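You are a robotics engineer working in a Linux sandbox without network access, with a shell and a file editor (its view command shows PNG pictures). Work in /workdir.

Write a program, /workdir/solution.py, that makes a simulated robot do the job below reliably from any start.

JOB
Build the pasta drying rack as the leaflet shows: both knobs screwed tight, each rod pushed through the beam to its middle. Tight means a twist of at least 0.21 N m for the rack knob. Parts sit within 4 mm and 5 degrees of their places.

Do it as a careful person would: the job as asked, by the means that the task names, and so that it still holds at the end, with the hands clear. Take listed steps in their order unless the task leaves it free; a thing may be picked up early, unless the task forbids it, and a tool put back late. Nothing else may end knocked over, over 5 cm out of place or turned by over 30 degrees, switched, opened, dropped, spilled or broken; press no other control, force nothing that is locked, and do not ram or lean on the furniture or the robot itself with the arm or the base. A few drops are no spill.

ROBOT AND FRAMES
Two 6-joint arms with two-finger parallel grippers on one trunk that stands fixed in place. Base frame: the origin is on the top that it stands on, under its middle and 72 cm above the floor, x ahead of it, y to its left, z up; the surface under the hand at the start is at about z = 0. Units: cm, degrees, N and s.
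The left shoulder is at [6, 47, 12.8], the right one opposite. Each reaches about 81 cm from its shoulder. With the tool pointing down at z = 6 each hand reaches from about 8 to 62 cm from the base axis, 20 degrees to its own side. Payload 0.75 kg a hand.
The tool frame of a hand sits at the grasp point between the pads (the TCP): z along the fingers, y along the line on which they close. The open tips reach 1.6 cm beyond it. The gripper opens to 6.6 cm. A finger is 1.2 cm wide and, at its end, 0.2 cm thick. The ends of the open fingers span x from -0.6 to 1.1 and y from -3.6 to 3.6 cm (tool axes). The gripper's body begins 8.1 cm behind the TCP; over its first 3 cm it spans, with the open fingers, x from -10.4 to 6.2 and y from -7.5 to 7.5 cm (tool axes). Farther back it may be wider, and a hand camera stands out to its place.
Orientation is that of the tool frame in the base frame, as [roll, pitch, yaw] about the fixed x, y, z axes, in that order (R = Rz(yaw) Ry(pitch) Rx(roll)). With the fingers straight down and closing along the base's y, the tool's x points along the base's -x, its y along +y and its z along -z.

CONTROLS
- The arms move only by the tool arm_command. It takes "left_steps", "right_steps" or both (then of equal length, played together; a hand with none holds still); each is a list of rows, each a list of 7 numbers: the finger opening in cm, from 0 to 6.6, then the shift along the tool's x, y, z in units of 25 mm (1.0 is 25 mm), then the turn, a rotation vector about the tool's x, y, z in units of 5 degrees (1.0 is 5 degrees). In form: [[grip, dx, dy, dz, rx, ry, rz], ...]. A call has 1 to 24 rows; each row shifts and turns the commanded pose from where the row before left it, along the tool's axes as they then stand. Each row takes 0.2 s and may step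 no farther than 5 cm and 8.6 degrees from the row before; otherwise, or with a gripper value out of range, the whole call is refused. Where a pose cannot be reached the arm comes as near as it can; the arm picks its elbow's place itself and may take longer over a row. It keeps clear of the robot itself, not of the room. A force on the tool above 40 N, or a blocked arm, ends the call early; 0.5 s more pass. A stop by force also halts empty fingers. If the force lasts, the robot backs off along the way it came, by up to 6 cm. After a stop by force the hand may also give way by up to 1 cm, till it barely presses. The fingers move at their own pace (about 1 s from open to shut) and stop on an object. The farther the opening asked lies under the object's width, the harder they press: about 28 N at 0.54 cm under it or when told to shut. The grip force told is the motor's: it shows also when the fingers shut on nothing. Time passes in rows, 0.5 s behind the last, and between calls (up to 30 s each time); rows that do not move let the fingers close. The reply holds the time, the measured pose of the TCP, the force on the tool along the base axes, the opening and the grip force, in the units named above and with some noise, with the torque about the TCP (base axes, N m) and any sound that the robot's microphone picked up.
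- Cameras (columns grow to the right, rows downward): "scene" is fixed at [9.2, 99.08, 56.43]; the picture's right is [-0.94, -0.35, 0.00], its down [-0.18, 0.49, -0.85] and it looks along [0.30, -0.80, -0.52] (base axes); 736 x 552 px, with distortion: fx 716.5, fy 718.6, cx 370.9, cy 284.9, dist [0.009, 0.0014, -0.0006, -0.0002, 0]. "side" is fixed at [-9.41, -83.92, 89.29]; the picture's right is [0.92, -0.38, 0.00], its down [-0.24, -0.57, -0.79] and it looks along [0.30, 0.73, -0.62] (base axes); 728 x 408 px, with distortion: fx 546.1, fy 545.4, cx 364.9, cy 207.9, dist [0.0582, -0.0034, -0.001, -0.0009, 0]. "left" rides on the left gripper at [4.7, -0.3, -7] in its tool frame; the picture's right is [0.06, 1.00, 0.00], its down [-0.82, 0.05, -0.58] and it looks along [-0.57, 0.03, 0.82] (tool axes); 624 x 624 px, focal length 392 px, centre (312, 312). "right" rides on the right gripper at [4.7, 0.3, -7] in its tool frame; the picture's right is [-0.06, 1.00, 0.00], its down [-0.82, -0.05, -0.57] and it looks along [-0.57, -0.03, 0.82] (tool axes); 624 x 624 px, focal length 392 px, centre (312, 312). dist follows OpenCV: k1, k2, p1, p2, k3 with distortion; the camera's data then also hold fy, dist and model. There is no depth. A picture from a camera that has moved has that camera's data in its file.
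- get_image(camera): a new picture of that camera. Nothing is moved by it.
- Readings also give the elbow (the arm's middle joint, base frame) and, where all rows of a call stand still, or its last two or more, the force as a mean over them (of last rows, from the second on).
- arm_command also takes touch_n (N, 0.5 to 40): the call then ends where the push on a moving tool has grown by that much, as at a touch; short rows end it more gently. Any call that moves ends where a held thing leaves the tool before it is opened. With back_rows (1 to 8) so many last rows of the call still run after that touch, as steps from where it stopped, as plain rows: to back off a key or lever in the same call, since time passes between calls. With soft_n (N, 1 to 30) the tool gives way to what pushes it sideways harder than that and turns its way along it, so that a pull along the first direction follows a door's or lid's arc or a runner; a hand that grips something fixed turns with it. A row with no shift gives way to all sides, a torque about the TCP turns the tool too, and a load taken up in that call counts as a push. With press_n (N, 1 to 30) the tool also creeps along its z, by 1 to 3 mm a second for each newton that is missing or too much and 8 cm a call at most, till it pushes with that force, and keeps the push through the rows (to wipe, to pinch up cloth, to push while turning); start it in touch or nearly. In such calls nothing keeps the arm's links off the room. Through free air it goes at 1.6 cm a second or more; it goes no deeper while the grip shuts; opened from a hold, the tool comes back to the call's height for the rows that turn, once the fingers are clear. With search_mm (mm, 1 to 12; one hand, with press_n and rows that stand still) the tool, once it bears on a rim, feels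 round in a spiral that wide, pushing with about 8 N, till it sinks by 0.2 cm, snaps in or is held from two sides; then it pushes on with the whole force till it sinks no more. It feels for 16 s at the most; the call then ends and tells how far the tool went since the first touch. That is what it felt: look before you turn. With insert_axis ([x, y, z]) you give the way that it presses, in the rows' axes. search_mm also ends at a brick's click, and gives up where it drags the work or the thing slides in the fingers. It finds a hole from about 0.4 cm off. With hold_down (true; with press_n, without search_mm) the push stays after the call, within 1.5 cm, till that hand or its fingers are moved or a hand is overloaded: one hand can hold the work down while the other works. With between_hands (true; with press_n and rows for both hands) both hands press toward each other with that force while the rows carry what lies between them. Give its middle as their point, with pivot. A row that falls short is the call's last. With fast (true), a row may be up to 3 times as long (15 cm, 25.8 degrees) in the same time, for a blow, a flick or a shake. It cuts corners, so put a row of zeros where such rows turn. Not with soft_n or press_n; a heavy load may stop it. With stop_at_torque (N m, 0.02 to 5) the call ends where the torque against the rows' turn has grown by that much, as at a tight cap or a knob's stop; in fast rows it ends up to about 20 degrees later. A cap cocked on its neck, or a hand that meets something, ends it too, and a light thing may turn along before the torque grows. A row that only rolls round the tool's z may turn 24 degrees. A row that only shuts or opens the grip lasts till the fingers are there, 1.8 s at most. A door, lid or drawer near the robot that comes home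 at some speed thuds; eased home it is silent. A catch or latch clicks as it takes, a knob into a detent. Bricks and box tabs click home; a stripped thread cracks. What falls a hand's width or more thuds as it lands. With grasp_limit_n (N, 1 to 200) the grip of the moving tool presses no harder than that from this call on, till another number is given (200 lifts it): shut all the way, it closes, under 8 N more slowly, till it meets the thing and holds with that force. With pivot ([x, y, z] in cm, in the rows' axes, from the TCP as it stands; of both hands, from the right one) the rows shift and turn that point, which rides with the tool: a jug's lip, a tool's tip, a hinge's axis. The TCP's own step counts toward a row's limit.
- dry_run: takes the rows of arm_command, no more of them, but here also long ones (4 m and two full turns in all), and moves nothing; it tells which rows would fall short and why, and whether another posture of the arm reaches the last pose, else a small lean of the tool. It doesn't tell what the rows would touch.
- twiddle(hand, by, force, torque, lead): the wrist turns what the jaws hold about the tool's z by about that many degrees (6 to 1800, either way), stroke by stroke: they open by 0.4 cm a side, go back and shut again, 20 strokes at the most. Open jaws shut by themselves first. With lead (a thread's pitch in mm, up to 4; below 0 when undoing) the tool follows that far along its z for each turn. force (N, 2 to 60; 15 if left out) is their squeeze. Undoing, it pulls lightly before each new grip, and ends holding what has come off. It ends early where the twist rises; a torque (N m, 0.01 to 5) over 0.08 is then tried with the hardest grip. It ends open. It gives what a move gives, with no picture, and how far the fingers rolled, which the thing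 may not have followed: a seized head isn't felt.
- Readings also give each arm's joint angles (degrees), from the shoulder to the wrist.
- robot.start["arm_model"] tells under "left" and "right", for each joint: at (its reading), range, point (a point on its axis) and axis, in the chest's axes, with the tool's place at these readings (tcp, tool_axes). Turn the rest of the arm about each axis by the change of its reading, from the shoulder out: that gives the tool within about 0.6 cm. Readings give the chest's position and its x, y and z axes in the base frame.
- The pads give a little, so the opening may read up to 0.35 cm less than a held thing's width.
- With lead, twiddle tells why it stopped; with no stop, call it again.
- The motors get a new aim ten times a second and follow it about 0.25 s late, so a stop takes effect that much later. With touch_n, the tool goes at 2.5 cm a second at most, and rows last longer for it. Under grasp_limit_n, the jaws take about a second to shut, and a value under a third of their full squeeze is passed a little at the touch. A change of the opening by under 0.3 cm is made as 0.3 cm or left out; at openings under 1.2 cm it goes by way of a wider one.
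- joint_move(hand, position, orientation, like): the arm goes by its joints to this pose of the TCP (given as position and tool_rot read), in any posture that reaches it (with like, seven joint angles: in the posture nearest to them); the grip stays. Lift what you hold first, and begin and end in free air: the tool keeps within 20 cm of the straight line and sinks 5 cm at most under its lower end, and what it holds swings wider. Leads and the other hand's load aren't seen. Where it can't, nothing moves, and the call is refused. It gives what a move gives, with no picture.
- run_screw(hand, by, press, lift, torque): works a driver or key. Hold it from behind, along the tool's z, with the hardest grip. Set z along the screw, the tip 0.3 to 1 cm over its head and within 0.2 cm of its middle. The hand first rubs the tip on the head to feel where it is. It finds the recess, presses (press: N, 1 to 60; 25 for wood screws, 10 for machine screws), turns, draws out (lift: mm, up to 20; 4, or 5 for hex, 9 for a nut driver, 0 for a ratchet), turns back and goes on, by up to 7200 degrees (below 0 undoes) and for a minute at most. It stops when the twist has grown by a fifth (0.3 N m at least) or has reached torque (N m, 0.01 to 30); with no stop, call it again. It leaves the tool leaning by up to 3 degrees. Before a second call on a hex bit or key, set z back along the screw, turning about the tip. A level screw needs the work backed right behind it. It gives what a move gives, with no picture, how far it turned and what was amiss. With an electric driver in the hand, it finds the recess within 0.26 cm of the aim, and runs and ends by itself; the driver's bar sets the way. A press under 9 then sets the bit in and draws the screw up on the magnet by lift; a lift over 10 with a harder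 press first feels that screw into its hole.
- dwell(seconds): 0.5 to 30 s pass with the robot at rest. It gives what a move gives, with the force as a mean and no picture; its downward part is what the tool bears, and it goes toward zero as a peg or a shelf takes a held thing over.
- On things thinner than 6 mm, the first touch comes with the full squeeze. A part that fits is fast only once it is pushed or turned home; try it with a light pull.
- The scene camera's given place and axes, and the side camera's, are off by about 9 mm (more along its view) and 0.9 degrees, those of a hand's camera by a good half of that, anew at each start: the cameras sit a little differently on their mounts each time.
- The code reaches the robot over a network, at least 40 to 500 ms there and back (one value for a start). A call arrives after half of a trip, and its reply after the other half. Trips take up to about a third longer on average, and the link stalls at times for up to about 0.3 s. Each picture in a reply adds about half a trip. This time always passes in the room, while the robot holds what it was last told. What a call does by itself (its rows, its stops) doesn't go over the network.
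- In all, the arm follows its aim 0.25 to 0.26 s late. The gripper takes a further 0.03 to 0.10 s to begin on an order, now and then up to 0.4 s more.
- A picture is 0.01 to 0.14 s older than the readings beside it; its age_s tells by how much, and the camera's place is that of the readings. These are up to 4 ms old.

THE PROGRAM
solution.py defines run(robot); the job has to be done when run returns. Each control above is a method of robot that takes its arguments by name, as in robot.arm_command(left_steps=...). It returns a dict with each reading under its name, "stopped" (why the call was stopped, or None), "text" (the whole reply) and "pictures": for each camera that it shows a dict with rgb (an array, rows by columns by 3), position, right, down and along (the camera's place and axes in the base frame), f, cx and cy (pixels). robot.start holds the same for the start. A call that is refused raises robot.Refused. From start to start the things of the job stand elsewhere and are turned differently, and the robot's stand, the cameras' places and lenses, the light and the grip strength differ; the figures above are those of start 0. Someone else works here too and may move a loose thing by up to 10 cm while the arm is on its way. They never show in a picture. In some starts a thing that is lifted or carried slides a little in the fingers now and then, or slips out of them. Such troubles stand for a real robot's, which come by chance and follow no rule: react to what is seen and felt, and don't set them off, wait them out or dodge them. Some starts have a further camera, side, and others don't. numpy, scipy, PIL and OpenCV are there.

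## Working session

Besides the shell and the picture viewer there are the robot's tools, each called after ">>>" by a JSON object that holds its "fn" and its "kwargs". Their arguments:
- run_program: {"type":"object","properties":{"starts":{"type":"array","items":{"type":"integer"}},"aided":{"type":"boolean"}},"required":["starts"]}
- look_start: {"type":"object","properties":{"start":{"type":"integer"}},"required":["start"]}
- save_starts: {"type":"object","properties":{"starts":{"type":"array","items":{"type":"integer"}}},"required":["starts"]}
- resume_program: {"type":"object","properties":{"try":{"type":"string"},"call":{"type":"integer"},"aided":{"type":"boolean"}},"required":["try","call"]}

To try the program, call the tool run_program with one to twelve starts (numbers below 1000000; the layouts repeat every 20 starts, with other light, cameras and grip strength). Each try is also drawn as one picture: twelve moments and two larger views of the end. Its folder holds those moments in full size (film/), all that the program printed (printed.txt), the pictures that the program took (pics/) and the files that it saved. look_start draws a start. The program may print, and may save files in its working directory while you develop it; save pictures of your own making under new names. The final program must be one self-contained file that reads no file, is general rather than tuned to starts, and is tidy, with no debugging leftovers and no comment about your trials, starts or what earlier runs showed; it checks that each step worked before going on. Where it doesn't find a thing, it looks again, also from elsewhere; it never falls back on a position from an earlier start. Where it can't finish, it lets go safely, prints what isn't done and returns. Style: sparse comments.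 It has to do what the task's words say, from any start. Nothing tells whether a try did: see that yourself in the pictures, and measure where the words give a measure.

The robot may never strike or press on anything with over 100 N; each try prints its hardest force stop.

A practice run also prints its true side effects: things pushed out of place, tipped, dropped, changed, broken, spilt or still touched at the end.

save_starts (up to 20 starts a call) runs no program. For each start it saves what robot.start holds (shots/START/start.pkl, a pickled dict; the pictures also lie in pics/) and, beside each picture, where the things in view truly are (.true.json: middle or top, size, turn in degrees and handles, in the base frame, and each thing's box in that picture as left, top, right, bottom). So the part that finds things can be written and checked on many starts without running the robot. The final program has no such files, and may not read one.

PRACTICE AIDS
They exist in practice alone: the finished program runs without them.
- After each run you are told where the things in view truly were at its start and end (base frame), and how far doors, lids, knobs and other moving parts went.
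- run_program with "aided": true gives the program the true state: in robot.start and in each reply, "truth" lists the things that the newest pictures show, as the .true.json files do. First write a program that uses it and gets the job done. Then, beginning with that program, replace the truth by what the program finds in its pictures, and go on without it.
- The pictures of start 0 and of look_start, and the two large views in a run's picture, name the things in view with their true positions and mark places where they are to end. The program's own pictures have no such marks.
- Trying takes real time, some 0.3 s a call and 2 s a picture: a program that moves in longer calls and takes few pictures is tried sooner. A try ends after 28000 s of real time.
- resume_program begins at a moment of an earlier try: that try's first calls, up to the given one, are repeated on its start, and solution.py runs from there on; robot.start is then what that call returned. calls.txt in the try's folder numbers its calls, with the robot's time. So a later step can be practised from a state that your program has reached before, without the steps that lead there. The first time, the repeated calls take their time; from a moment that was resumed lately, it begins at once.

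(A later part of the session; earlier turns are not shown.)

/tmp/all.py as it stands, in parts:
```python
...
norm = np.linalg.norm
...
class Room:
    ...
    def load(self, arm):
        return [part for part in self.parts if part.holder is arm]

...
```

>>> {"fn": "run_program", "kwargs": {"starts": [106,110,114,117,119,100,101,102,103,104,115,116]}}

```text
start 106: the program ran to its end; ended at 1881 s after 1039 calls; force stops 0; side effects: none; picture: runs/055_start106/film.png
truly, at the start (base frame, cm): drying rack base middle [34.2, 22.9, 1.3], turned -89.0 degrees; drilled beam middle [45.6, 23.8, 1.4], turned 89.0 degrees; rack post middle [29.9, 51.5, 1.1], turned -103.0 degrees; rack post middle [35.8, 43.6, 1.1], turned -89.0 degrees; drying rod middle [19.3, -2.3, 1.7], turned -80.0 degrees; drying rod middle [19.3, -6.4, 1.7], turned -80.0 degrees; drying rod middle [20.5, -10.2, 1.7], turned -80.0 degrees; drying rod middle [21.6, -14.1, 1.7], turned -80.0 degrees; drying rod middle [21.6, -18.1, 1.7], turned -80.0 degrees; drying rod middle [22.5, -22.0, 1.7], turned -80.0 degrees; drying rod middle [22.7, -26.1, 1.7], turned -80.0 degrees; rack knob middle [11.6, 17.6, 1.2], turned 37.0 degrees; rack knob middle [23.6, 27.4, 1.2], turned 158.0 degrees; pasta press stand middle [36.0, -51.0, 5.5], turned -90.0 degrees; pasta dough middle [42.0, -34.0, 3.5], turned 0.0 degrees; press barrel middle [32.0, -34.5, 4.8], turned -90.0 degrees
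truly, at the end (base frame, cm): drying rack base middle [34.1, 26.7, 1.3], turned -88.0 degrees; drilled beam middle [34.1, 26.7, 23.9], turned 91.0 degrees; rack post middle [34.5, 12.7, 13.5], turned -179.0 degrees; rack post middle [33.7, 40.7, 13.5], turned -179.0 degrees; drying rod middle [33.8, 37.5, 23.8], turned -89.0 degrees; drying rod middle [34.0, 33.9, 23.8], turned -88.0 degrees; drying rod middle [34.1, 30.3, 23.8], turned -89.0 degrees; drying rod middle [33.9, 26.7, 23.8], turned -89.0 degrees; drying rod middle [34.1, 23.1, 23.9], turned -89.0 degrees; drying rod middle [34.1, 19.5, 23.8], turned -88.0 degrees; drying rod middle [34.2, 15.9, 23.8], turned -88.0 degrees; rack knob middle [33.7, 40.6, 26.5], turned -122.0 degrees; rack knob middle [34.5, 12.7, 26.5], turned -73.0 degrees; press barrel middle [32.0, -34.5, 4.8], turned -90.0 degrees; bronze pasta die middle [23.5, -34.0, 0.8], turned 0.0 degrees; rod rest middle [21.0, -13.8, 1.0], turned -80.0 degrees
the right post: the post is not where it was
rod 7: not right yet
The rack is built.

start 110: the program ran to its end; ended at 2035 s after 1094 calls; force stops 1, the hardest at 42 N; side effects: none; picture: runs/055_start110/film.png
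truly, at the start (base frame, cm): drying rack base middle [30.2, 13.4, 1.3], turned -87.0 degrees; drilled beam middle [42.5, 15.0, 1.4], turned -99.0 degrees; rack post middle [27.0, 41.3, 1.1], turned -82.0 degrees; rack post middle [34.3, 34.4, 1.1], turned -90.0 degrees; drying rod middle [27.6, -10.4, 1.7], turned -104.0 degrees; drying rod middle [25.9, -14.1, 1.7], turned -104.0 degrees; drying rod middle [25.4, -18.1, 1.7], turned -104.0 degrees; drying rod middle [24.8, -22.1, 1.7], turned -104.0 degrees; drying rod middle [23.1, -25.8, 1.7], turned -104.0 degrees; drying rod middle [22.3, -29.7, 1.7], turned -104.0 degrees; drying rod middle [20.9, -33.5, 1.7], turned -104.0 degrees; rack knob middle [18.7, 18.0, 1.2], turned 74.0 degrees; rack knob middle [16.9, 26.0, 1.2], turned -145.0 degrees; rod rest middle [24.3, -22.1, 1.0], turned -104.0 degrees; drying rack leaflet middle [64.9, 10.2, 11.8], turned -91.0 degrees; press barrel middle [32.0, -44.5, 4.8], turned -90.0 degrees
truly, at the end (base frame, cm): drying rack base middle [30.1, 24.6, 1.3], turned -88.0 degrees; drilled beam middle [30.1, 24.6, 23.9], turned -88.0 degrees; rack post middle [30.5, 10.6, 13.5], turned -179.0 degrees; rack post middle [29.7, 38.6, 13.5], turned -180.0 degrees; drying rod middle [29.9, 35.4, 23.8], turned -88.0 degrees; drying rod middle [29.9, 31.8, 23.9], turned -88.0 degrees; drying rod middle [30.0, 28.2, 23.8], turned -88.0 degrees; drying rod middle [29.9, 24.6, 23.8], turned -89.0 degrees; drying rod middle [30.2, 21.0, 23.8], turned -88.0 degrees; drying rod middle [30.4, 17.4, 23.9], turned -88.0 degrees; drying rod middle [30.4, 13.8, 23.8], turned 92.0 degrees; rack knob middle [29.7, 38.6, 26.5], turned -114.0 degrees; rack knob middle [30.5, 10.6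, 26.5], turned -5.0 degrees; rod rest middle [24.2, -21.9, 1.0], turned -105.0 degrees; press barrel middle [32.0, -44.5, 4.8], turned -90.0 degrees; bronze pasta die middle [23.5, -44.0, 0.8], turned 0.0 degrees
the right knob: the knob is not where it was
the right knob: something blocks the left hand
The rack is built.

start 114: the program ran to its end; ended at 1934 s after 1046 calls; force stops 0; side effects: none; picture: runs/055_start114/film.png
truly, at the start (base frame, cm): drying rack base middle [36.1, 21.1, 1.3], turned -88.0 degrees; drilled beam middle [46.0, 16.8, 1.4], turned -93.0 degrees; rack post middle [27.2, 54.8, 1.1], turned -87.0 degrees; rack post middle [33.0, 48.7, 1.1], turned -89.0 degrees; drying rod middle [25.2, -2.7, 1.7], turned -95.0 degrees; drying rod middle [24.2, -6.6, 1.7], turned -95.0 degrees; drying rod middle [24.3, -10.6, 1.7], turned -95.0 degrees; drying rod middle [24.3, -14.7, 1.7], turned -95.0 degrees; drying rod middle [23.3, -18.6, 1.7], turned -95.0 degrees; drying rod middle [23.1, -22.6, 1.7], turned -95.0 degrees; drying rod middle [22.2, -26.5, 1.7], turned -95.0 degrees; rack knob middle [18.5, 33.2, 1.2], turned 3.0 degrees; rack knob middle [23.9, 24.4, 1.2], turned -100.0 degrees; pasta press stand middle [36.0, -51.0, 5.5], turned -90.0 degrees; pasta dough middle [42.0, -34.0, 3.5], turned 0.0 degrees; press barrel middle [32.0, -34.5, 4.8], turned -90.0 degrees
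truly, at the end (base frame, cm): drying rack base middle [35.5, 28.8, 1.3], turned -89.0 degrees; drilled beam middle [35.5, 28.9, 23.9], turned -89.0 degrees; rack post middle [35.6, 14.8, 13.5], turned 180.0 degrees; rack post middle [35.3, 42.8, 13.5], turned 179.0 degrees; drying rod middle [35.2, 39.7, 23.8], turned -90.0 degrees; drying rod middle [35.3, 36.1, 23.8], turned -90.0 degrees; drying rod middle [35.5, 32.5, 23.8], turned -90.0 degrees; drying rod middle [35.6, 28.9, 23.8], turned -90.0 degrees; drying rod middle [35.5, 25.3, 23.8], turned -88.0 degrees; drying rod middle [35.7, 21.7, 23.8], turned -88.0 degrees; drying rod middle [35.8, 18.1, 23.8], turned 91.0 degrees; rack knob middle [35.6, 14.8, 26.5], turned 136.0 degrees; rack knob middle [35.3, 42.8, 26.5], turned 81.0 degrees; press barrel middle [32.0, -34.5, 4.8], turned -90.0 degrees; bronze pasta die middle [23.5, -34.0, 0.8], turned 0.0 degrees; rod rest middle [23.8, -14.6, 1.0], turned -95.0 degrees
the left knob: the knob is not where it was
rod 7: not right yet
The rack is built.

start 117: the program ran to its end; ended at 1901 s after 1070 calls; force stops 0; side effects: none; picture: runs/055_start117/film.png
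truly, at the start (base frame, cm): drying rack base middle [33.9, 15.9, 1.3], turned -88.0 degrees; drilled beam middle [46.5, 15.9, 1.4], turned -96.0 degrees; rack post middle [33.6, 48.2, 1.1], turned -99.0 degrees; rack post middle [27.1, 39.1, 1.1], turned -89.0 degrees; drying rod middle [38.5, -6.4, 1.7], turned -99.0 degrees; drying rod middle [37.2, -10.2, 1.7], turned -99.0 degrees; drying rod middle [37.1, -14.2, 1.7], turned -99.0 degrees; drying rod middle [36.9, -18.3, 1.7], turned -99.0 degrees; drying rod middle [35.6, -22.1, 1.7], turned -99.0 degrees; drying rod middle [35.2, -26.1, 1.7], turned -99.0 degrees; drying rod middle [34.1, -30.0, 1.7], turned -99.0 degrees; rack knob middle [8.8, 24.2, 1.2], turned -92.0 degrees; rack knob middle [23.7, 0.4, 1.2], turned 132.0 degrees; rod rest middle [36.4, -18.3, 1.0], turned -99.0 degrees; press barrel middle [32.0, -39.5, 4.8], turned -90.0 degrees; drying rack leaflet middle [65.3, 24.5, 11.8], turned -92.0 degrees
truly, at the end (base frame, cm): drying rack base middle [33.5, 27.7, 1.3], turned -88.0 degrees; drilled beam middle [33.4, 27.7, 23.9], turned -88.0 degrees; rack post middle [34.0, 13.7, 13.5], turned -178.0 degrees; rack post middle [32.9, 41.6, 13.5], turned -178.0 degrees; drying rod middle [33.1, 38.5, 23.8], turned -87.0 degrees; drying rod middle [33.1, 34.9, 23.8], turned -87.0 degrees; drying rod middle [33.2, 31.3, 23.8], turned -87.0 degrees; drying rod middle [33.4, 27.7, 23.8], turned -88.0 degrees; drying rod middle [33.7, 24.1, 23.8], turned -88.0 degrees; drying rod middle [33.7, 20.5, 23.8], turned -88.0 degrees; drying rod middle [33.9, 16.9, 23.9], turned 92.0 degrees; rack knob middle [34.0, 13.7, 26.5], turned 73.0 degrees; rack knob middle [32.9, 41.6, 26.5], turned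 -41.0 degrees; press barrel middle [32.0, -39.5, 4.8], turned -90.0 degrees; bronze pasta die middle [23.5, -39.0, 0.8], turned 0.0 degrees; rod rest middle [36.5, -17.9, 1.0], turned -99.0 degrees
rod 3: not right yet
rod 5: not right yet
The rack is built.

start 119: the program ran to its end; ended at 1802 s after 1061 calls; force stops 0; side effects: none; picture: runs/055_start119/film.png
truly, at the start (base frame, cm): drying rack base middle [30.4, 10.6, 1.3], turned -87.0 degrees; drilled beam middle [44.0, 15.5, 1.4], turned 93.0 degrees; rack post middle [30.8, 43.7, 1.1], turned -70.0 degrees; rack post middle [35.5, 34.7, 1.1], turned -90.0 degrees; drying rod middle [35.3, -9.0, 1.7], turned -89.0 degrees; drying rod middle [34.7, -13.0, 1.7], turned -89.0 degrees; drying rod middle [35.3, -17.0, 1.7], turned -89.0 degrees; drying rod middle [35.8, -21.0, 1.7], turned -89.0 degrees; drying rod middle [35.2, -25.0, 1.7], turned -89.0 degrees; drying rod middle [35.5, -29.0, 1.7], turned -89.0 degrees; drying rod middle [35.1, -33.0, 1.7], turned -89.0 degrees; rack knob middle [14.3, 9.1, 1.2], turned -62.0 degrees; rack knob middle [20.2, -4.7, 1.2], turned -108.0 degrees; rod rest middle [35.3, -21.1, 1.0], turned -89.0 degrees; drying rack leaflet middle [62.5, 16.7, 11.8], turned -90.0 degrees; press barrel middle [32.0, -44.5, 4.8], turned -90.0 degrees
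truly, at the end (base frame, cm): drying rack base middle [29.6, 24.4, 1.3], turned -87.0 degrees; drilled beam middle [29.5, 24.3, 23.9], turned 93.0 degrees; rack post middle [30.4, 10.4, 13.5], turned -177.0 degrees; rack post middle [28.8, 38.3, 13.5], turned -178.0 degrees; drying rod middle [29.0, 35.1, 23.8], turned -87.0 degrees; drying rod middle [29.1, 31.5, 23.8], turned -87.0 degrees; drying rod middle [29.5, 27.9, 23.8], turned -87.0 degrees; drying rod middle [29.4, 24.3, 23.8], turned -86.0 degrees; drying rod middle [29.7, 20.8, 23.8], turned -87.0 degrees; drying rod middle [30.0, 17.1, 23.9], turned -86.0 degrees; drying rod middle [30.0, 13.6, 23.8], turned -87.0 degrees; rack knob middle [30.4, 10.4, 26.5], turned 88.0 degrees; rack knob middle [28.8, 38.3, 26.5], turned 68.0 degrees; rod rest middle [35.2, -21.1, 1.0], turned -89.0 degrees; press barrel middle [32.0, -44.5, 4.8], turned -90.0 degrees; bronze pasta die middle [23.5, -44.0, 0.8], turned 0.0 degrees
The rack is built.

start 100: the program ran to its end; ended at 1709 s after 994 calls; force stops 0; side effects: none; picture: runs/055_start100/film.png
truly, at the start (base frame, cm): drying rack base middle [34.4, 22.9, 1.3], turned -83.0 degrees; drilled beam middle [48.3, 23.4, 1.4], turned -91.0 degrees; rack post middle [39.4, 53.5, 1.1], turned -108.0 degrees; rack post middle [35.2, 44.5, 1.1], turned -93.0 degrees; drying rod middle [36.2, -1.1, 1.7], turned -94.0 degrees; drying rod middle [35.2, -5.0, 1.7], turned -94.0 degrees; drying rod middle [35.4, -9.1, 1.7], turned -94.0 degrees; drying rod middle [35.5, -13.1, 1.7], turned -94.0 degrees; drying rod middle [34.5, -17.0, 1.7], turned -94.0 degrees; drying rod middle [34.4, -21.0, 1.7], turned -94.0 degrees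; drying rod middle [33.5, -25.0, 1.7], turned -94.0 degrees; rack knob middle [17.8, 19.3, 1.2], turned 52.0 degrees; rack knob middle [14.2, 33.3, 1.2], turned 30.0 degrees; pasta press stand middle [36.0, -51.0, 5.5], turned -90.0 degrees; pasta dough middle [42.0, -34.0, 3.5], turned 0.0 degrees; press barrel middle [32.0, -34.5, 4.8], turned -90.0 degrees
truly, at the end (base frame, cm): drying rack base middle [33.5, 28.3, 1.3], turned -83.0 degrees; drilled beam middle [33.4, 28.4, 23.9], turned -83.0 degrees; rack post middle [35.2, 14.4, 13.5], turned -172.0 degrees; rack post middle [31.7, 42.2, 13.5], turned -174.0 degrees; drying rod middle [32.2, 39.1, 23.8], turned -83.0 degrees; drying rod middle [32.6, 35.5, 23.8], turned -84.0 degrees; drying rod middle [33.0, 31.9, 23.8], turned -83.0 degrees; drying rod middle [33.3, 28.3, 23.8], turned -83.0 degrees; drying rod middle [33.8, 24.8, 23.9], turned -83.0 degrees; drying rod middle [34.5, 21.2, 23.8], turned -82.0 degrees; drying rod middle [34.6, 17.6, 23.8], turned 97.0 degrees; rack knob middle [31.7, 42.2, 26.5], turned 174.0 degrees; rack knob middle [35.2, 14.4, 26.5], turned -153.0 degrees; press barrel middle [32.0, -34.5, 4.8], turned -90.0 degrees; bronze pasta die middle [23.5, -34.0, 0.8], turned 0.0 degrees; pasta dough middle [42.0, -34.0, 3.5], turned 0.0 degrees
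the right knob: the knob is not where it was
The rack is built.

start 101: the program ran to its end; ended at 1680 s after 908 calls; force stops 0; side effects: none; picture: runs/055_start101/film.png
truly, at the start (base frame, cm): drying rack base middle [36.1, 35.0, 1.3], turned -92.0 degrees; drilled beam middle [47.6, 35.5, 1.4], turned -92.0 degrees; rack post middle [26.9, 62.8, 1.1], turned -79.0 degrees; rack post middle [35.0, 54.2, 1.1], turned -90.0 degrees; drying rod middle [36.7, 9.4, 1.7], turned -100.0 degrees; drying rod middle [35.3, 5.6, 1.7], turned -100.0 degrees; drying rod middle [35.1, 1.6, 1.7], turned -100.0 degrees; drying rod middle [34.8, -2.4, 1.7], turned -100.0 degrees; drying rod middle [33.4, -6.2, 1.7], turned -100.0 degrees; drying rod middle [32.9, -10.2, 1.7], turned -100.0 degrees; drying rod middle [31.7, -14.0, 1.7], turned -100.0 degrees; rack knob middle [21.5, 41.0, 1.2], turned -57.0 degrees; rack knob middle [19.3, 26.6, 1.2], turned 83.0 degrees; pasta press stand middle [36.0, -41.0, 5.5], turned -90.0 degrees; spindle holder middle [36.0, -58.0, 1.8], turned -90.0 degrees; press handle middle [23.0, -45.0, 1.0], turned -90.0 degrees
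truly, at the end (base frame, cm): drying rack base middle [36.1, 35.0, 1.3], turned -92.0 degrees; drilled beam middle [36.0, 35.0, 23.9], turned -92.0 degrees; rack post middle [35.5, 21.0, 13.5], turned 177.0 degrees; rack post middle [36.6, 49.0, 13.5], turned 177.0 degrees; drying rod middle [36.4, 45.8, 23.8], turned -92.0 degrees; drying rod middle [36.4, 42.2, 23.8], turned -93.0 degrees; drying rod middle [36.1, 38.6, 23.8], turned -92.0 degrees; drying rod middle [36.1, 35.0, 23.8], turned -93.0 degrees; drying rod middle [36.0, 31.4, 23.8], turned -92.0 degrees; drying rod middle [35.6, 27.8, 23.8], turned -93.0 degrees; drying rod middle [35.5, 24.2, 23.8], turned 88.0 degrees; rack knob middle [35.5, 21.0, 26.5], turned 52.0 degrees; rack knob middle [36.6, 49.0, 26.5], turned -87.0 degrees; press barrel middle [32.0, -24.5, 4.8], turned -90.0 degrees; bronze pasta die middle [23.5, -24.0, 0.8], turned 0.0 degrees; press piston middle [23.0, -32.0, 1.3], turned 0.0 degrees
The rack is built.

start 102: the program ran to its end; ended at 1817 s after 1088 calls; force stops 0; side effects: none; picture: runs/055_start102/film.png
truly, at the start (base frame, cm): drying rack base middle [33.2, 10.2, 1.3], turned -94.0 degrees; drilled beam middle [45.9, 9.3, 1.4], turned -94.0 degrees; rack post middle [34.0, 41.8, 1.1], turned -95.0 degrees; rack post middle [29.5, 33.2, 1.1], turned -96.0 degrees; drying rod middle [31.9, -10.5, 1.7], turned -97.0 degrees; drying rod middle [30.7, -14.4, 1.7], turned -97.0 degrees; drying rod middle [30.7, -18.4, 1.7], turned -97.0 degrees; drying rod middle [30.5, -22.4, 1.7], turned -97.0 degrees; drying rod middle [29.3, -26.3, 1.7], turned -97.0 degrees; drying rod middle [29.0, -30.3, 1.7], turned -97.0 degrees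; drying rod middle [28.0, -34.2, 1.7], turned -97.0 degrees; rack knob middle [23.0, 13.1, 1.2], turned -98.0 degrees; rack knob middle [12.3, 21.0, 1.2], turned 174.0 degrees; rod rest middle [30.0, -22.5, 1.0], turned -97.0 degrees; press barrel middle [32.0, -44.5, 4.8], turned -90.0 degrees; pasta dough middle [42.0, -44.0, 3.5], turned 0.0 degrees
truly, at the end (base frame, cm): drying rack base middle [34.4, 25.8, 1.3], turned -95.0 degrees; drilled beam middle [34.3, 25.8, 23.9], turned -94.0 degrees; rack post middle [33.2, 11.9, 13.5], turned 174.0 degrees; rack post middle [35.5, 39.8, 13.5], turned 174.0 degrees; drying rod middle [35.2, 36.5, 23.8], turned -94.0 degrees; drying rod middle [34.9, 33.0, 23.8], turned -94.0 degrees; drying rod middle [34.6, 29.4, 23.8], turned -94.0 degrees; drying rod middle [34.3, 25.8, 23.8], turned -95.0 degrees; drying rod middle [34.1, 22.2, 23.9], turned -94.0 degrees; drying rod middle [33.8, 18.6, 23.8], turned -94.0 degrees; drying rod middle [33.5, 15.0, 23.8], turned 85.0 degrees; rack knob middle [35.5, 39.8, 26.5], turned 82.0 degrees; rack knob middle [33.2, 11.9, 26.5], turned -33.0 degrees; rod rest middle [29.9, -22.5, 1.0], turned -97.0 degrees; press barrel middle [32.0, -44.5, 4.8], turned -90.0 degrees; bronze pasta die middle [23.5, -44.0, 0.8], turned 0.0 degrees
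rod 3: not right yet
rod 4: missed the rod
The rack is built.

start 103: the program ran to its end; ended at 1740 s after 1051 calls; force stops 0; side effects: none; picture: runs/055_start103/film.png
truly, at the start (base frame, cm): drying rack base middle [35.4, 11.5, 1.3], turned -93.0 degrees; drilled beam middle [45.9, 9.9, 1.4], turned -86.0 degrees; rack post middle [38.2, 43.8, 1.1], turned -99.0 degrees; rack post middle [28.4, 33.2, 1.1], turned -83.0 degrees; drying rod middle [31.2, -10.4, 1.7], turned -98.0 degrees; drying rod middle [30.0, -14.3, 1.7], turned -98.0 degrees; drying rod middle [29.9, -18.3, 1.7], turned -98.0 degrees; drying rod middle [29.8, -22.3, 1.7], turned -98.0 degrees; drying rod middle [28.5, -26.2, 1.7], turned -98.0 degrees; drying rod middle [28.2, -30.2, 1.7], turned -98.0 degrees; drying rod middle [27.1, -34.1, 1.7], turned -98.0 degrees; rack knob middle [12.1, 13.2, 1.2], turned 132.0 degrees; rack knob middle [24.7, 20.9, 1.2], turned 83.0 degrees; rod rest middle [29.3, -22.4, 1.0], turned -98.0 degrees; drying rack leaflet middle [63.3, 9.7, 11.8], turned -91.0 degrees; press barrel middle [32.0, -44.5, 4.8], turned -90.0 degrees
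truly, at the end (base frame, cm): drying rack base middle [36.1, 27.4, 1.3], turned -93.0 degrees; drilled beam middle [36.0, 27.4, 23.9], turned -93.0 degrees; rack post middle [35.3, 13.4, 13.5], turned 176.0 degrees; rack post middle [36.9, 41.3, 13.5], turned 176.0 degrees; drying rod middle [36.7, 38.2, 23.9], turned -93.0 degrees; drying rod middle [36.5, 34.6, 23.9], turned -93.0 degrees; drying rod middle [36.2, 31.0, 23.9], turned -94.0 degrees; drying rod middle [35.9, 27.4, 23.8], turned -93.0 degrees; drying rod middle [35.8, 23.8, 23.8], turned -93.0 degrees; drying rod middle [35.5, 20.2, 23.8], turned -93.0 degrees; drying rod middle [35.4, 16.6, 23.9], turned 86.0 degrees; rack knob middle [36.9, 41.3, 26.5], turned -14.0 degrees; rack knob middle [35.3, 13.4, 26.5], turned -160.0 degrees; rod rest middle [29.2, -22.4, 1.0], turned -98.0 degrees; press barrel middle [32.0, -44.5, 4.8], turned -90.0 degrees; bronze pasta die middle [23.5, -44.0, 0.8], turned 0.0 degrees
rod 4: not right yet
The rack is built.

start 104: the program ran to its end; ended at 1807 s after 1024 calls; force stops 0; side effects: none; picture: runs/055_start104/film.png
truly, at the start (base frame, cm): drying rack base middle [35.1, 12.7, 1.3], turned 87.0 degrees; drilled beam middle [46.5, 13.3, 1.4], turned -85.0 degrees; rack post middle [41.0, 43.9, 1.1], turned -93.0 degrees; rack post middle [33.7, 33.4, 1.1], turned -85.0 degrees; drying rod middle [34.9, -8.9, 1.7], turned -83.0 degrees; drying rod middle [34.7, -12.9, 1.7], turned -83.0 degrees; drying rod middle [35.7, -16.8, 1.7], turned -83.0 degrees; drying rod middle [36.5, -20.8, 1.7], turned -83.0 degrees; drying rod middle [36.3, -24.8, 1.7], turned -83.0 degrees; drying rod middle [36.9, -28.8, 1.7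], turned -83.0 degrees; drying rod middle [36.9, -32.8, 1.7], turned -83.0 degrees; rack knob middle [20.9, 4.5, 1.2], turned -61.0 degrees; rack knob middle [22.9, 13.5, 1.2], turned 108.0 degrees; rod rest middle [36.0, -20.9, 1.0], turned -83.0 degrees; press barrel middle [32.0, -44.5, 4.8], turned -90.0 degrees; drying rack leaflet middle [64.0, 10.3, 11.8], turned -86.0 degrees
truly, at the end (base frame, cm): drying rack base middle [35.7, 27.9, 1.3], turned 87.0 degrees; drilled beam middle [35.7, 28.0, 23.9], turned -93.0 degrees; rack post middle [35.0, 14.0, 13.5], turned 176.0 degrees; rack post middle [36.5, 41.9, 13.5], turned 176.0 degrees; drying rod middle [36.2, 38.7, 23.9], turned -93.0 degrees; drying rod middle [36.2, 35.1, 23.8], turned -92.0 degrees; drying rod middle [35.9, 31.6, 23.8], turned -93.0 degrees; drying rod middle [35.5, 27.9, 23.8], turned -93.0 degrees; drying rod middle [35.5, 24.4, 23.8], turned -92.0 degrees; drying rod middle [35.1, 20.8, 23.8], turned -93.0 degrees; drying rod middle [35.0, 17.2, 23.8], turned 87.0 degrees; rack knob middle [36.5, 41.9, 26.5], turned 132.0 degrees; rack knob middle [35.0, 14.0, 26.5], turned -110.0 degrees; rod rest middle [35.9, -20.7, 1.0], turned -83.0 degrees; press barrel middle [32.0, -44.5, 4.8], turned -90.0 degrees; bronze pasta die middle [23.5, -44.0, 0.8], turned 0.0 degrees
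The rack is built.

start 115: the program ran to its end; ended at 1746 s after 995 calls; force stops 0; side effects: none; picture: runs/055_start115/film.png
truly, at the start (base frame, cm): drying rack base middle [32.2, 18.9, 1.3], turned -82.0 degrees; drilled beam middle [47.1, 19.0, 1.4], turned -84.0 degrees; rack post middle [42.4, 48.7, 1.1], turned -105.0 degrees; rack post middle [34.0, 39.3, 1.1], turned -94.0 degrees; drying rod middle [28.3, -5.2, 1.7], turned -72.0 degrees; drying rod middle [28.9, -9.2, 1.7], turned -72.0 degrees; drying rod middle [30.6, -12.9, 1.7], turned -72.0 degrees; drying rod middle [32.3, -16.6, 1.7], turned -72.0 degrees; drying rod middle [32.8, -20.6, 1.7], turned -72.0 degrees; drying rod middle [34.3, -24.3, 1.7], turned -72.0 degrees; drying rod middle [35.0, -28.3, 1.7], turned -72.0 degrees; rack knob middle [13.5, 19.0, 1.2], turned 34.0 degrees; rack knob middle [18.2, 5.9, 1.2], turned -105.0 degrees; rod rest middle [31.8, -16.8, 1.0], turned -72.0 degrees; drying rack leaflet middle [65.4, 20.0, 11.8], turned -88.0 degrees; press barrel middle [32.0, -39.5, 4.8], turned -90.0 degrees
truly, at the end (base frame, cm): drying rack base middle [30.6, 26.6, 1.3], turned -82.0 degrees; drilled beam middle [30.6, 26.6, 23.9], turned -82.0 degrees; rack post middle [32.5, 12.8, 13.5], turned -173.0 degrees; rack post middle [28.7, 40.5, 13.5], turned -174.0 degrees; drying rod middle [29.0, 37.3, 23.8], turned -82.0 degrees; drying rod middle [29.6, 33.8, 23.8], turned -82.0 degrees; drying rod middle [30.1, 30.2, 23.8], turned -82.0 degrees; drying rod middle [30.5, 26.6, 23.8], turned -82.0 degrees; drying rod middle [31.0, 23.0, 23.9], turned -82.0 degrees; drying rod middle [31.5, 19.5, 23.8], turned -83.0 degrees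; drying rod middle [32.0, 16.0, 23.9], turned -82.0 degrees; rack knob middle [32.5, 12.8, 26.5], turned -94.0 degrees; rack knob middle [28.7, 40.5, 26.5], turned 81.0 degrees; press barrel middle [32.0, -39.5, 4.8], turned -90.0 degrees; rod rest middle [31.5, -16.1, 1.0], turned -73.0 degrees; bronze pasta die middle [23.5, -39.0, 0.8], turned 0.0 degrees
The rack is built.

start 116: the program ran to its end; ended at 1740 s after 1020 calls; force stops 0; side effects: none; picture: runs/055_start116/film.png
truly, at the start (base frame, cm): drying rack base middle [35.6, 13.0, 1.3], turned -88.0 degrees; drilled beam middle [45.7, 14.3, 1.4], turned -91.0 degrees; rack post middle [33.3, 43.6, 1.1], turned -78.0 degrees; rack post middle [32.8, 36.4, 1.1], turned -92.0 degrees; drying rod middle [34.0, -10.1, 1.7], turned -102.0 degrees; drying rod middle [32.5, -13.8, 1.7], turned -102.0 degrees; drying rod middle [32.1, -17.9, 1.7], turned -102.0 degrees; drying rod middle [31.6, -21.9, 1.7], turned -102.0 degrees; drying rod middle [30.1, -25.6, 1.7], turned -102.0 degrees; drying rod middle [29.4, -29.6, 1.7], turned -102.0 degrees; drying rod middle [28.1, -33.4, 1.7], turned -102.0 degrees; rack knob middle [13.9, 6.6, 1.2], turned -32.0 degrees; rack knob middle [23.9, 25.5, 1.2], turned 43.0 degrees; rod rest middle [31.1, -21.8, 1.0], turned -102.0 degrees; drying rack leaflet middle [64.5, 18.8, 11.8], turned -85.0 degrees; press barrel middle [32.0, -44.5, 4.8], turned -90.0 degrees
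truly, at the end (base frame, cm): drying rack base middle [34.7, 27.5, 1.3], turned -88.0 degrees; drilled beam middle [34.7, 27.5, 23.9], turned -88.0 degrees; rack post middle [35.1, 13.5, 13.5], turned -179.0 degrees; rack post middle [34.4, 41.4, 13.5], turned -179.0 degrees; drying rod middle [34.3, 38.3, 23.9], turned -88.0 degrees; drying rod middle [34.6, 34.7, 23.9], turned -89.0 degrees; drying rod middle [34.6, 31.1, 23.9], turned -89.0 degrees; drying rod middle [34.8, 27.5, 23.9], turned -89.0 degrees; drying rod middle [34.6, 23.9, 23.9], turned -89.0 degrees; drying rod middle [34.7, 20.3, 23.9], turned -89.0 degrees; drying rod middle [35.0, 16.7, 23.9], turned -88.0 degrees; rack knob middle [34.4, 41.4, 26.5], turned 173.0 degrees; rack knob middle [35.1, 13.5, 26.5], turned 178.0 degrees; rod rest middle [31.0, -21.8, 1.0], turned -102.0 degrees; press barrel middle [32.0, -44.5, 4.8], turned -90.0 degrees; bronze pasta die middle [23.5, -44.0, 0.8], turned 0.0 degrees
rod 7: not right yet
The rack is built.
```

```bash
cd /workdir; cp solution.py old/solution_055.py; ls runs/055_start110 runs/055_start110/film; ls runs/055_start110/pics | wc -l; cat runs/055_start110/printed.txt; head -5 runs/055_start110/calls.txt | cut -c1-300; grep -n -i -E "stop|force" runs/055_start110/calls.txt | cut -c1-200 | grep -v stop_at_torque | head
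```

```text
runs/055_start110:
calls.txt
film
film.png
pics
printed.txt
solution.py

runs/055_start110/film:
00_0s.png
01_50s.png
02_112s.png
03_188s.png
04_306s.png
05_474s.png
06_724s.png
07_898s.png
08_1115s.png
09_1370s.png
10_1691s.png
11_2035s.png
532
the right knob: the knob is not where it was
the right knob: something blocks the left hand
The rack is built.
1 0.9 s joint_move
2 3.6 s arm_command
3 4.6 s joint_move
4 7.3 s arm_command
5 8.5 s dwell
```

View /workdir/runs/055_start110/film.png

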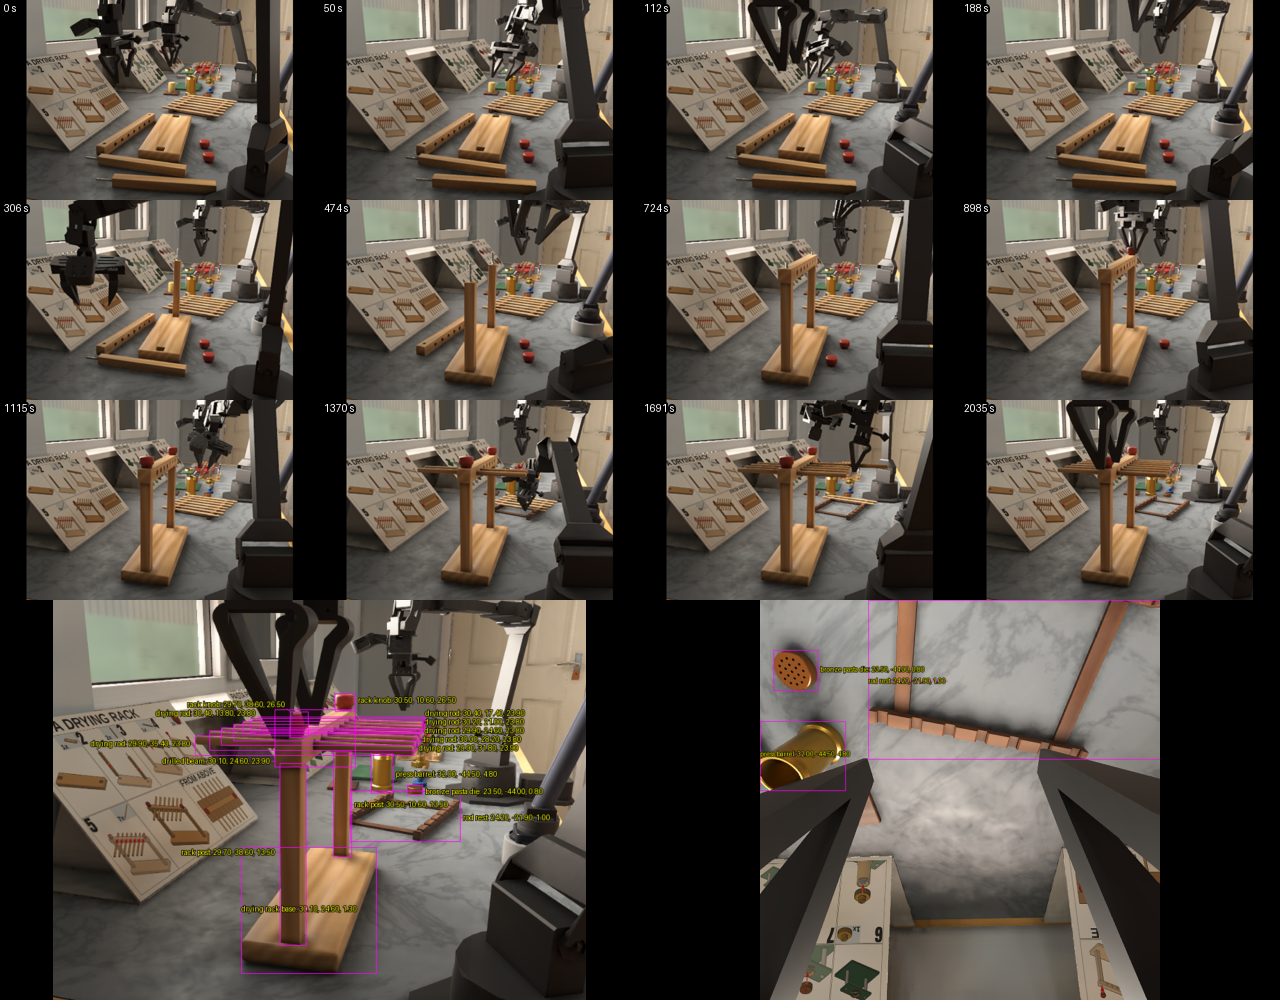

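```bash
cd /workdir; awk '$2>640 && $2<860' runs/055_start110/calls.txt | tr '\n' ';' | cut -c1-3500; echo; ls runs/055_start110/pics | grep png | tr '\n' ' ' | cut -c1-2500
```

```text
302 642.3 s arm_command;303 644.2 s arm_command;304 645.4 s dwell;305 645.6 s get_image;306 646.8 s arm_command;307 651.2 s arm_command;308 652.4 s dwell;309 652.6 s get_image;310 654.6 s arm_command;311 656.0 s arm_command;312 657.7 s arm_command;313 658.8 s arm_command;314 660.7 s arm_command;315 667.5 s arm_command;316 671.0 s arm_command;317 672.0 s joint_move;318 675.5 s arm_command;319 676.6 s dwell;320 676.8 s get_image;321 679.5 s arm_command;322 680.7 s dwell;323 680.9 s get_image;324 684.5 s arm_command;325 685.7 s dwell;326 685.9 s get_image;327 688.6 s arm_command;328 689.8 s dwell;329 690.0 s get_image;330 695.6 s arm_command;331 698.2 s arm_command;332 702.7 s arm_command;333 703.8 s dwell;334 704.0 s get_image;335 707.2 s arm_command;336 708.5 s dwell;337 708.7 s get_image;338 713.3 s arm_command;339 719.3 s arm_command;340 720.5 s dwell;341 720.7 s get_image;342 723.5 s arm_command;343 724.7 s dwell;344 724.9 s get_image;345 730.8 s arm_command;346 733.2 s arm_command;347 734.4 s dwell;348 734.5 s get_image;349 735.8 s arm_command;350 739.6 s arm_command;351 740.8 s dwell;352 741.0 s get_image;353 743.1 s arm_command;354 744.6 s arm_command;355 745.9 s arm_command;356 747.2 s arm_command;357 748.9 s arm_command;358 755.7 s arm_command;359 759.8 s arm_command;360 761.0 s dwell;361 761.2 s get_image;362 766.2 s arm_command;363 767.4 s dwell;364 767.5 s get_image;365 769.5 s arm_command;366 770.8 s arm_command;367 772.1 s arm_command;368 773.4 s arm_command;369 774.7 s arm_command;370 776.0 s arm_command;371 777.2 s arm_command;372 780.5 s arm_command;373 786.0 s arm_command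;374 788.9 s arm_command;375 790.0 s arm_command;376 793.7 s arm_command;377 794.8 s arm_command;378 795.8 s arm_command;379 801.3 s arm_command;380 802.4 s arm_command;381 805.9 s arm_command;382 807.0 s arm_command;383 808.1 s arm_command;384 816.4 s arm_command;385 817.5 s arm_command;386 821.2 s arm_command;387 822.3 s arm_command;388 823.4 s arm_command;389 831.7 s arm_command;390 832.8 s arm_command;391 836.5 s arm_command;392 838.0 s arm_command;393 839.1 s arm_command;394 847.0 s arm_command;395 848.0 s arm_command;396 851.9 s arm_command;397 853.0 s arm_command;398 854.1 s arm_command;

000_left.png 000_right.png 000_scene.png 000_side.png 007_left.png 011_left.png 017_left.png 023_left.png 030_left.png 034_left.png 039_left.png 046_left.png 050_left.png 055_right.png 062_right.png 069_right.png 074_right.png 078_right.png 083_right.png 089_right.png 094_left.png 098_left.png 1010_left.png 1011_right.png 1013_left.png 1014_right.png 101_left.png 1020_right.png 1022_right.png 1024_right.png 1026_right.png 1028_right.png 1034_left.png 1035_right.png 1040_right.png 1042_right.png 1044_right.png 1046_right.png 1048_right.png 104_left.png 1050_right.png 1052_right.png 1054_right.png 1060_left.png 1064_right.png 1068_right.png 1072_right.png 1080_right.png 1083_left.png 1087_left.png 1101_left.png 1102_right.png 1104_left.png 1105_right.png 1108_right.png 110_right.png 1110_right.png 1112_right.png 1114_right.png 1116_right.png 1123_left.png 1124_right.png 1131_right.png 1133_right.png 1135_right.png 1137_right.png 1139_right.png 1141_right.png 1143_right.png 1149_left.png 114_right.png 1152_right.png 1156_left.png 1159_left.png 119_left.png 123_left.png 135_left.png 137_left.png 139_left.png 156_left.png 159_left.png 162_left.png 166_left.png 173_left.png 183_left.png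 185_left.png 187_left.png 203_left.png 207_left.png 210_left.png 213_left.png 216_left.png 220_left.png 225_right.png 228_right.png 234_left.png 245_left.png 249_left.png 252_left.png 255_left.png 259_left.png 264_left.png 269_left.png 277_right.png 278_left.png 280_right.png 281_left.png 290_right.png 291_left.png 300_left.png 304_left.png 307_left.png 311_left.png 314_left.png 321_left.png 324_left.png 327_left.png 330_left.png 335_right.png 339_right.png 343_left.png 346_left.png 350_left.png 355_left.png 366_left.png 369_left.png 373_left.png 376_left.png 381_right.png 384_right.png 388_left.png 392_left.png 396_left.png 400_left.png 409_left.png 413_left.png 478_left.png 481_left.png 484_left.png 489_left.png 498_left.png 501_left.png 567_left.png 570_left.png 573_left.png 578_left.png 589_left.png 590_right.png 592_left.png 593_right.png 599_right.png 601_right.png 603_right.png 605_right.png 607_right.png 613_left.png 614_right.png 621_right.png 623_right.png 625_right.png 627_right.png 629_right.png 631_right.png 633_right.png 635_right.png 642_left.png 645_right.png 652_left.png 656_left.png 665_left.png 666_right.png 668_left.png 669_right.png 673_right.png 675_right.png 677_right.png 679_right.png 681_right.png 687_left.png 688_right.png 695_right.png 697_right.png 699
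```

```bash
cd /workdir; cat > dev/ends.py <<'E'
"Offsets from the 'truly, at the end' figures: posts (2), beam, rods (7), typed in per start."
import numpy as np
D={
106:([(34.5,12.7),(33.7,40.7),(33.7,40.6),(34.5,12.7)],(34.1,26.7),[(33.8,37.5),(34.0,33.9),(34.1,30.3),(33.9,26.7),(34.1,23.1),(34.1,19.5),(34.2,15.9)]),
110:([(30.5,10.6),(29.7,38.6),(29.7,38.6),(30.5,10.6)],(30.1,24.6),[(29.9,35.4),(29.9,31.8),(30.0,28.2),(29.9,24.6),(30.2,21.0),(30.4,17.4),(30.4,13.8)]),
114:([(35.6,14.8),(35.3,42.8),(35.6,14.8),(35.3,42.8)],(35.5,28.9),[(35.2,39.7),(35.3,36.1),(35.5,32.5),(35.6,28.9),(35.5,25.3),(35.7,21.7),(35.8,18.1)]),
117:([(34.0,13.7),(32.9,41.6),(34.0,13.7),(32.9,41.6)],(33.4,27.7),[(33.1,38.5),(33.1,34.9),(33.2,31.3),(33.4,27.7),(33.7,24.1),(33.7,20.5),(33.9,16.9)]),
119:([(30.4,10.4),(28.8,38.3),(30.4,10.4),(28.8,38.3)],(29.5,24.3),[(29.0,35.1),(29.1,31.5),(29.5,27.9),(29.4,24.3),(29.7,20.8),(30.0,17.1),(30.0,13.6)]),
100:([(35.2,14.4),(31.7,42.2),(31.7,42.2),(35.2,14.4)],(33.4,28.4),[(32.2,39.1),(32.6,35.5),(33.0,31.9),(33.3,28.3),(33.8,24.8),(34.5,21.2),(34.6,17.6)]),
101:([(35.5,21.0),(36.6,49.0),(35.5,21.0),(36.6,49.0)],(36.0,35.0),[(36.4,45.8),(36.4,42.2),(36.1,38.6),(36.1,35.0),(36.0,31.4),(35.6,27.8),(35.5,24.2)]),
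102:([(33.2,11.9),(35.5,39.8),(35.5,39.8),(33.2,11.9)],(34.3,25.8),[(35.2,36.5),(34.9,33.0),(34.6,29.4),(34.3,25.8),(34.1,22.2),(33.8,18.6),(33.5,15.0)]),
103:([(35.3,13.4),(36.9,41.3),(36.9,41.3),(35.3,13.4)],(36.0,27.4),[(36.7,38.2),(36.5,34.6),(36.2,31.0),(35.9,27.4),(35.8,23.8),(35.5,20.2),(35.4,16.6)]),
104:([(35.0,14.0),(36.5,41.9),(36.5,41.9),(35.0,14.0)],(35.7,28.0),[(36.2,38.7),(36.2,35.1),(35.9,31.6),(35.5,27.9),(35.5,24.4),(35.1,20.8),(35.0,17.2)]),
115:([(32.5,12.8),(28.7,40.5),(32.5,12.8),(28.7,40.5)],(30.6,26.6),[(29.0,37.3),(29.6,33.8),(30.1,30.2),(30.5,26.6),(31.0,23.0),(31.5,19.5),(32.0,16.0)]),
116:([(35.1,13.5),(34.4,41.4),(34.4,41.4),(35.1,13.5)],(34.7,27.5),[(34.3,38.3),(34.6,34.7),(34.6,31.1),(34.8,27.5),(34.6,23.9),(34.7,20.3),(35.0,16.7)]),
}
for s,(P,B,R) in D.items():
    P=np.array(sorted(P,key=lambda p:p[1])); u=P[2:].mean(0)-P[:2].mean(0); u/=np.linalg.norm(u); n=np.array([u[1],-u[0]])
    m=(P.sum(0)+2*np.array(B))/6
    print(s,((np.array(R)-m)@n).round(2))
E
python dev/ends.py
```

```text
106 [ 0.01  0.11  0.1  -0.2  -0.1  -0.21 -0.21]
110 [ 0.11  0.01  0.   -0.2  -0.    0.09 -0.01]
114 [-0.15 -0.09  0.07  0.13 -0.    0.16  0.22]
117 [ 0.09 -0.05 -0.09 -0.03  0.13 -0.02  0.04]
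119 [ 0.05 -0.06  0.14 -0.17 -0.07  0.02 -0.18]
100 [ 0.12  0.07  0.02 -0.14 -0.08  0.17 -0.18]
101 [-0.06  0.08 -0.07  0.07  0.11 -0.15 -0.11]
102 [-0.01 -0.02 -0.03 -0.03  0.07  0.06  0.06]
103 [ 0.01  0.02 -0.07 -0.17 -0.06 -0.16 -0.05]
104 [-0.11  0.08 -0.03 -0.23 -0.04 -0.25 -0.15]
115 [-0.14 -0.02 -0.01 -0.1  -0.1  -0.08 -0.06]
116 [-0.16  0.05 -0.04  0.07 -0.22 -0.21 -0.  ]
```

```bash
cd /workdir; python - <<'E'
import cv2,numpy as np,json
d='runs/055_start110/pics/'
ims=[cv2.imread(d+f'{n}_left.png') for n in (314,350,355,366,396,400)]
cv2.imwrite('pics/a.png',cv2.resize(np.vstack([np.hstack(ims[:3]),np.hstack(ims[3:])]),None,fx=.75,fy=.75))
for n in (350,355,396,400):
    try:
        j=json.load(open(d+f'{n}_left.json')); print(n,{k:j[k] for k in j if k in('position','along','down','right')})
    except Exception as e: print(e)
E
sed -n 270,320p runs/055_start110/calls.txt | tr '\n' ';'
```

```text
350 {'position': [20.97, 28.59, 29.92], 'right': [0.7023, -0.7095, 0.0582], 'down': [-0.6992, -0.672, 0.2438], 'along': [-0.1339, -0.2118, -0.9681]}
355 {'position': [18.09, 32.47, 14.35], 'right': [0.777, 0.6263, 0.0638], 'down': [0.4844, -0.6595, 0.5749], 'along': [0.402, -0.4158, -0.8157]}
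396 {'position': [21.33, 28.41, 29.9], 'right': [0.8567, -0.5119, 0.0622], 'down': [-0.5101, -0.8237, 0.2477], 'along': [-0.0756, -0.244, -0.9668]}
400 {'position': [18.06, 32.43, 14.26], 'right': [0.7804, 0.6218, 0.0654], 'down': [0.4807, -0.6637, 0.5732], 'along': [0.3998, -0.4159, -0.8168]}
270 572.0 s dwell;271 572.2 s get_image;272 573.5 s arm_command;273 579.7 s arm_command;274 582.4 s arm_command;275 586.4 s arm_command;276 587.5 s dwell;277 587.7 s get_image;278 590.6 s arm_command;279 591.9 s dwell;280 592.1 s get_image;281 595.8 s arm_command;282 596.9 s dwell;283 597.1 s get_image;284 599.8 s arm_command;285 600.9 s dwell;286 601.1 s get_image;287 606.9 s arm_command;288 608.6 s arm_command;289 613.6 s arm_command;290 614.9 s dwell;291 615.1 s get_image;292 617.9 s arm_command;293 619.1 s dwell;294 619.3 s get_image;295 624.3 s arm_command;296 630.5 s arm_command;297 631.6 s dwell;298 631.8 s get_image;299 635.1 s arm_command;300 636.2 s dwell;301 636.4 s get_image;302 642.3 s arm_command;303 644.2 s arm_command;304 645.4 s dwell;305 645.6 s get_image;306 646.8 s arm_command;307 651.2 s arm_command;308 652.4 s dwell;309 652.6 s get_image;310 654.6 s arm_command;311 656.0 s arm_command;312 657.7 s arm_command;313 658.8 s arm_command;314 660.7 s arm_command;315 667.5 s arm_command;316 671.0 s arm_command;317 672.0 s joint_move;318 675.5 s arm_command;319 676.6 s dwell;320 676.8 s get_image;
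```

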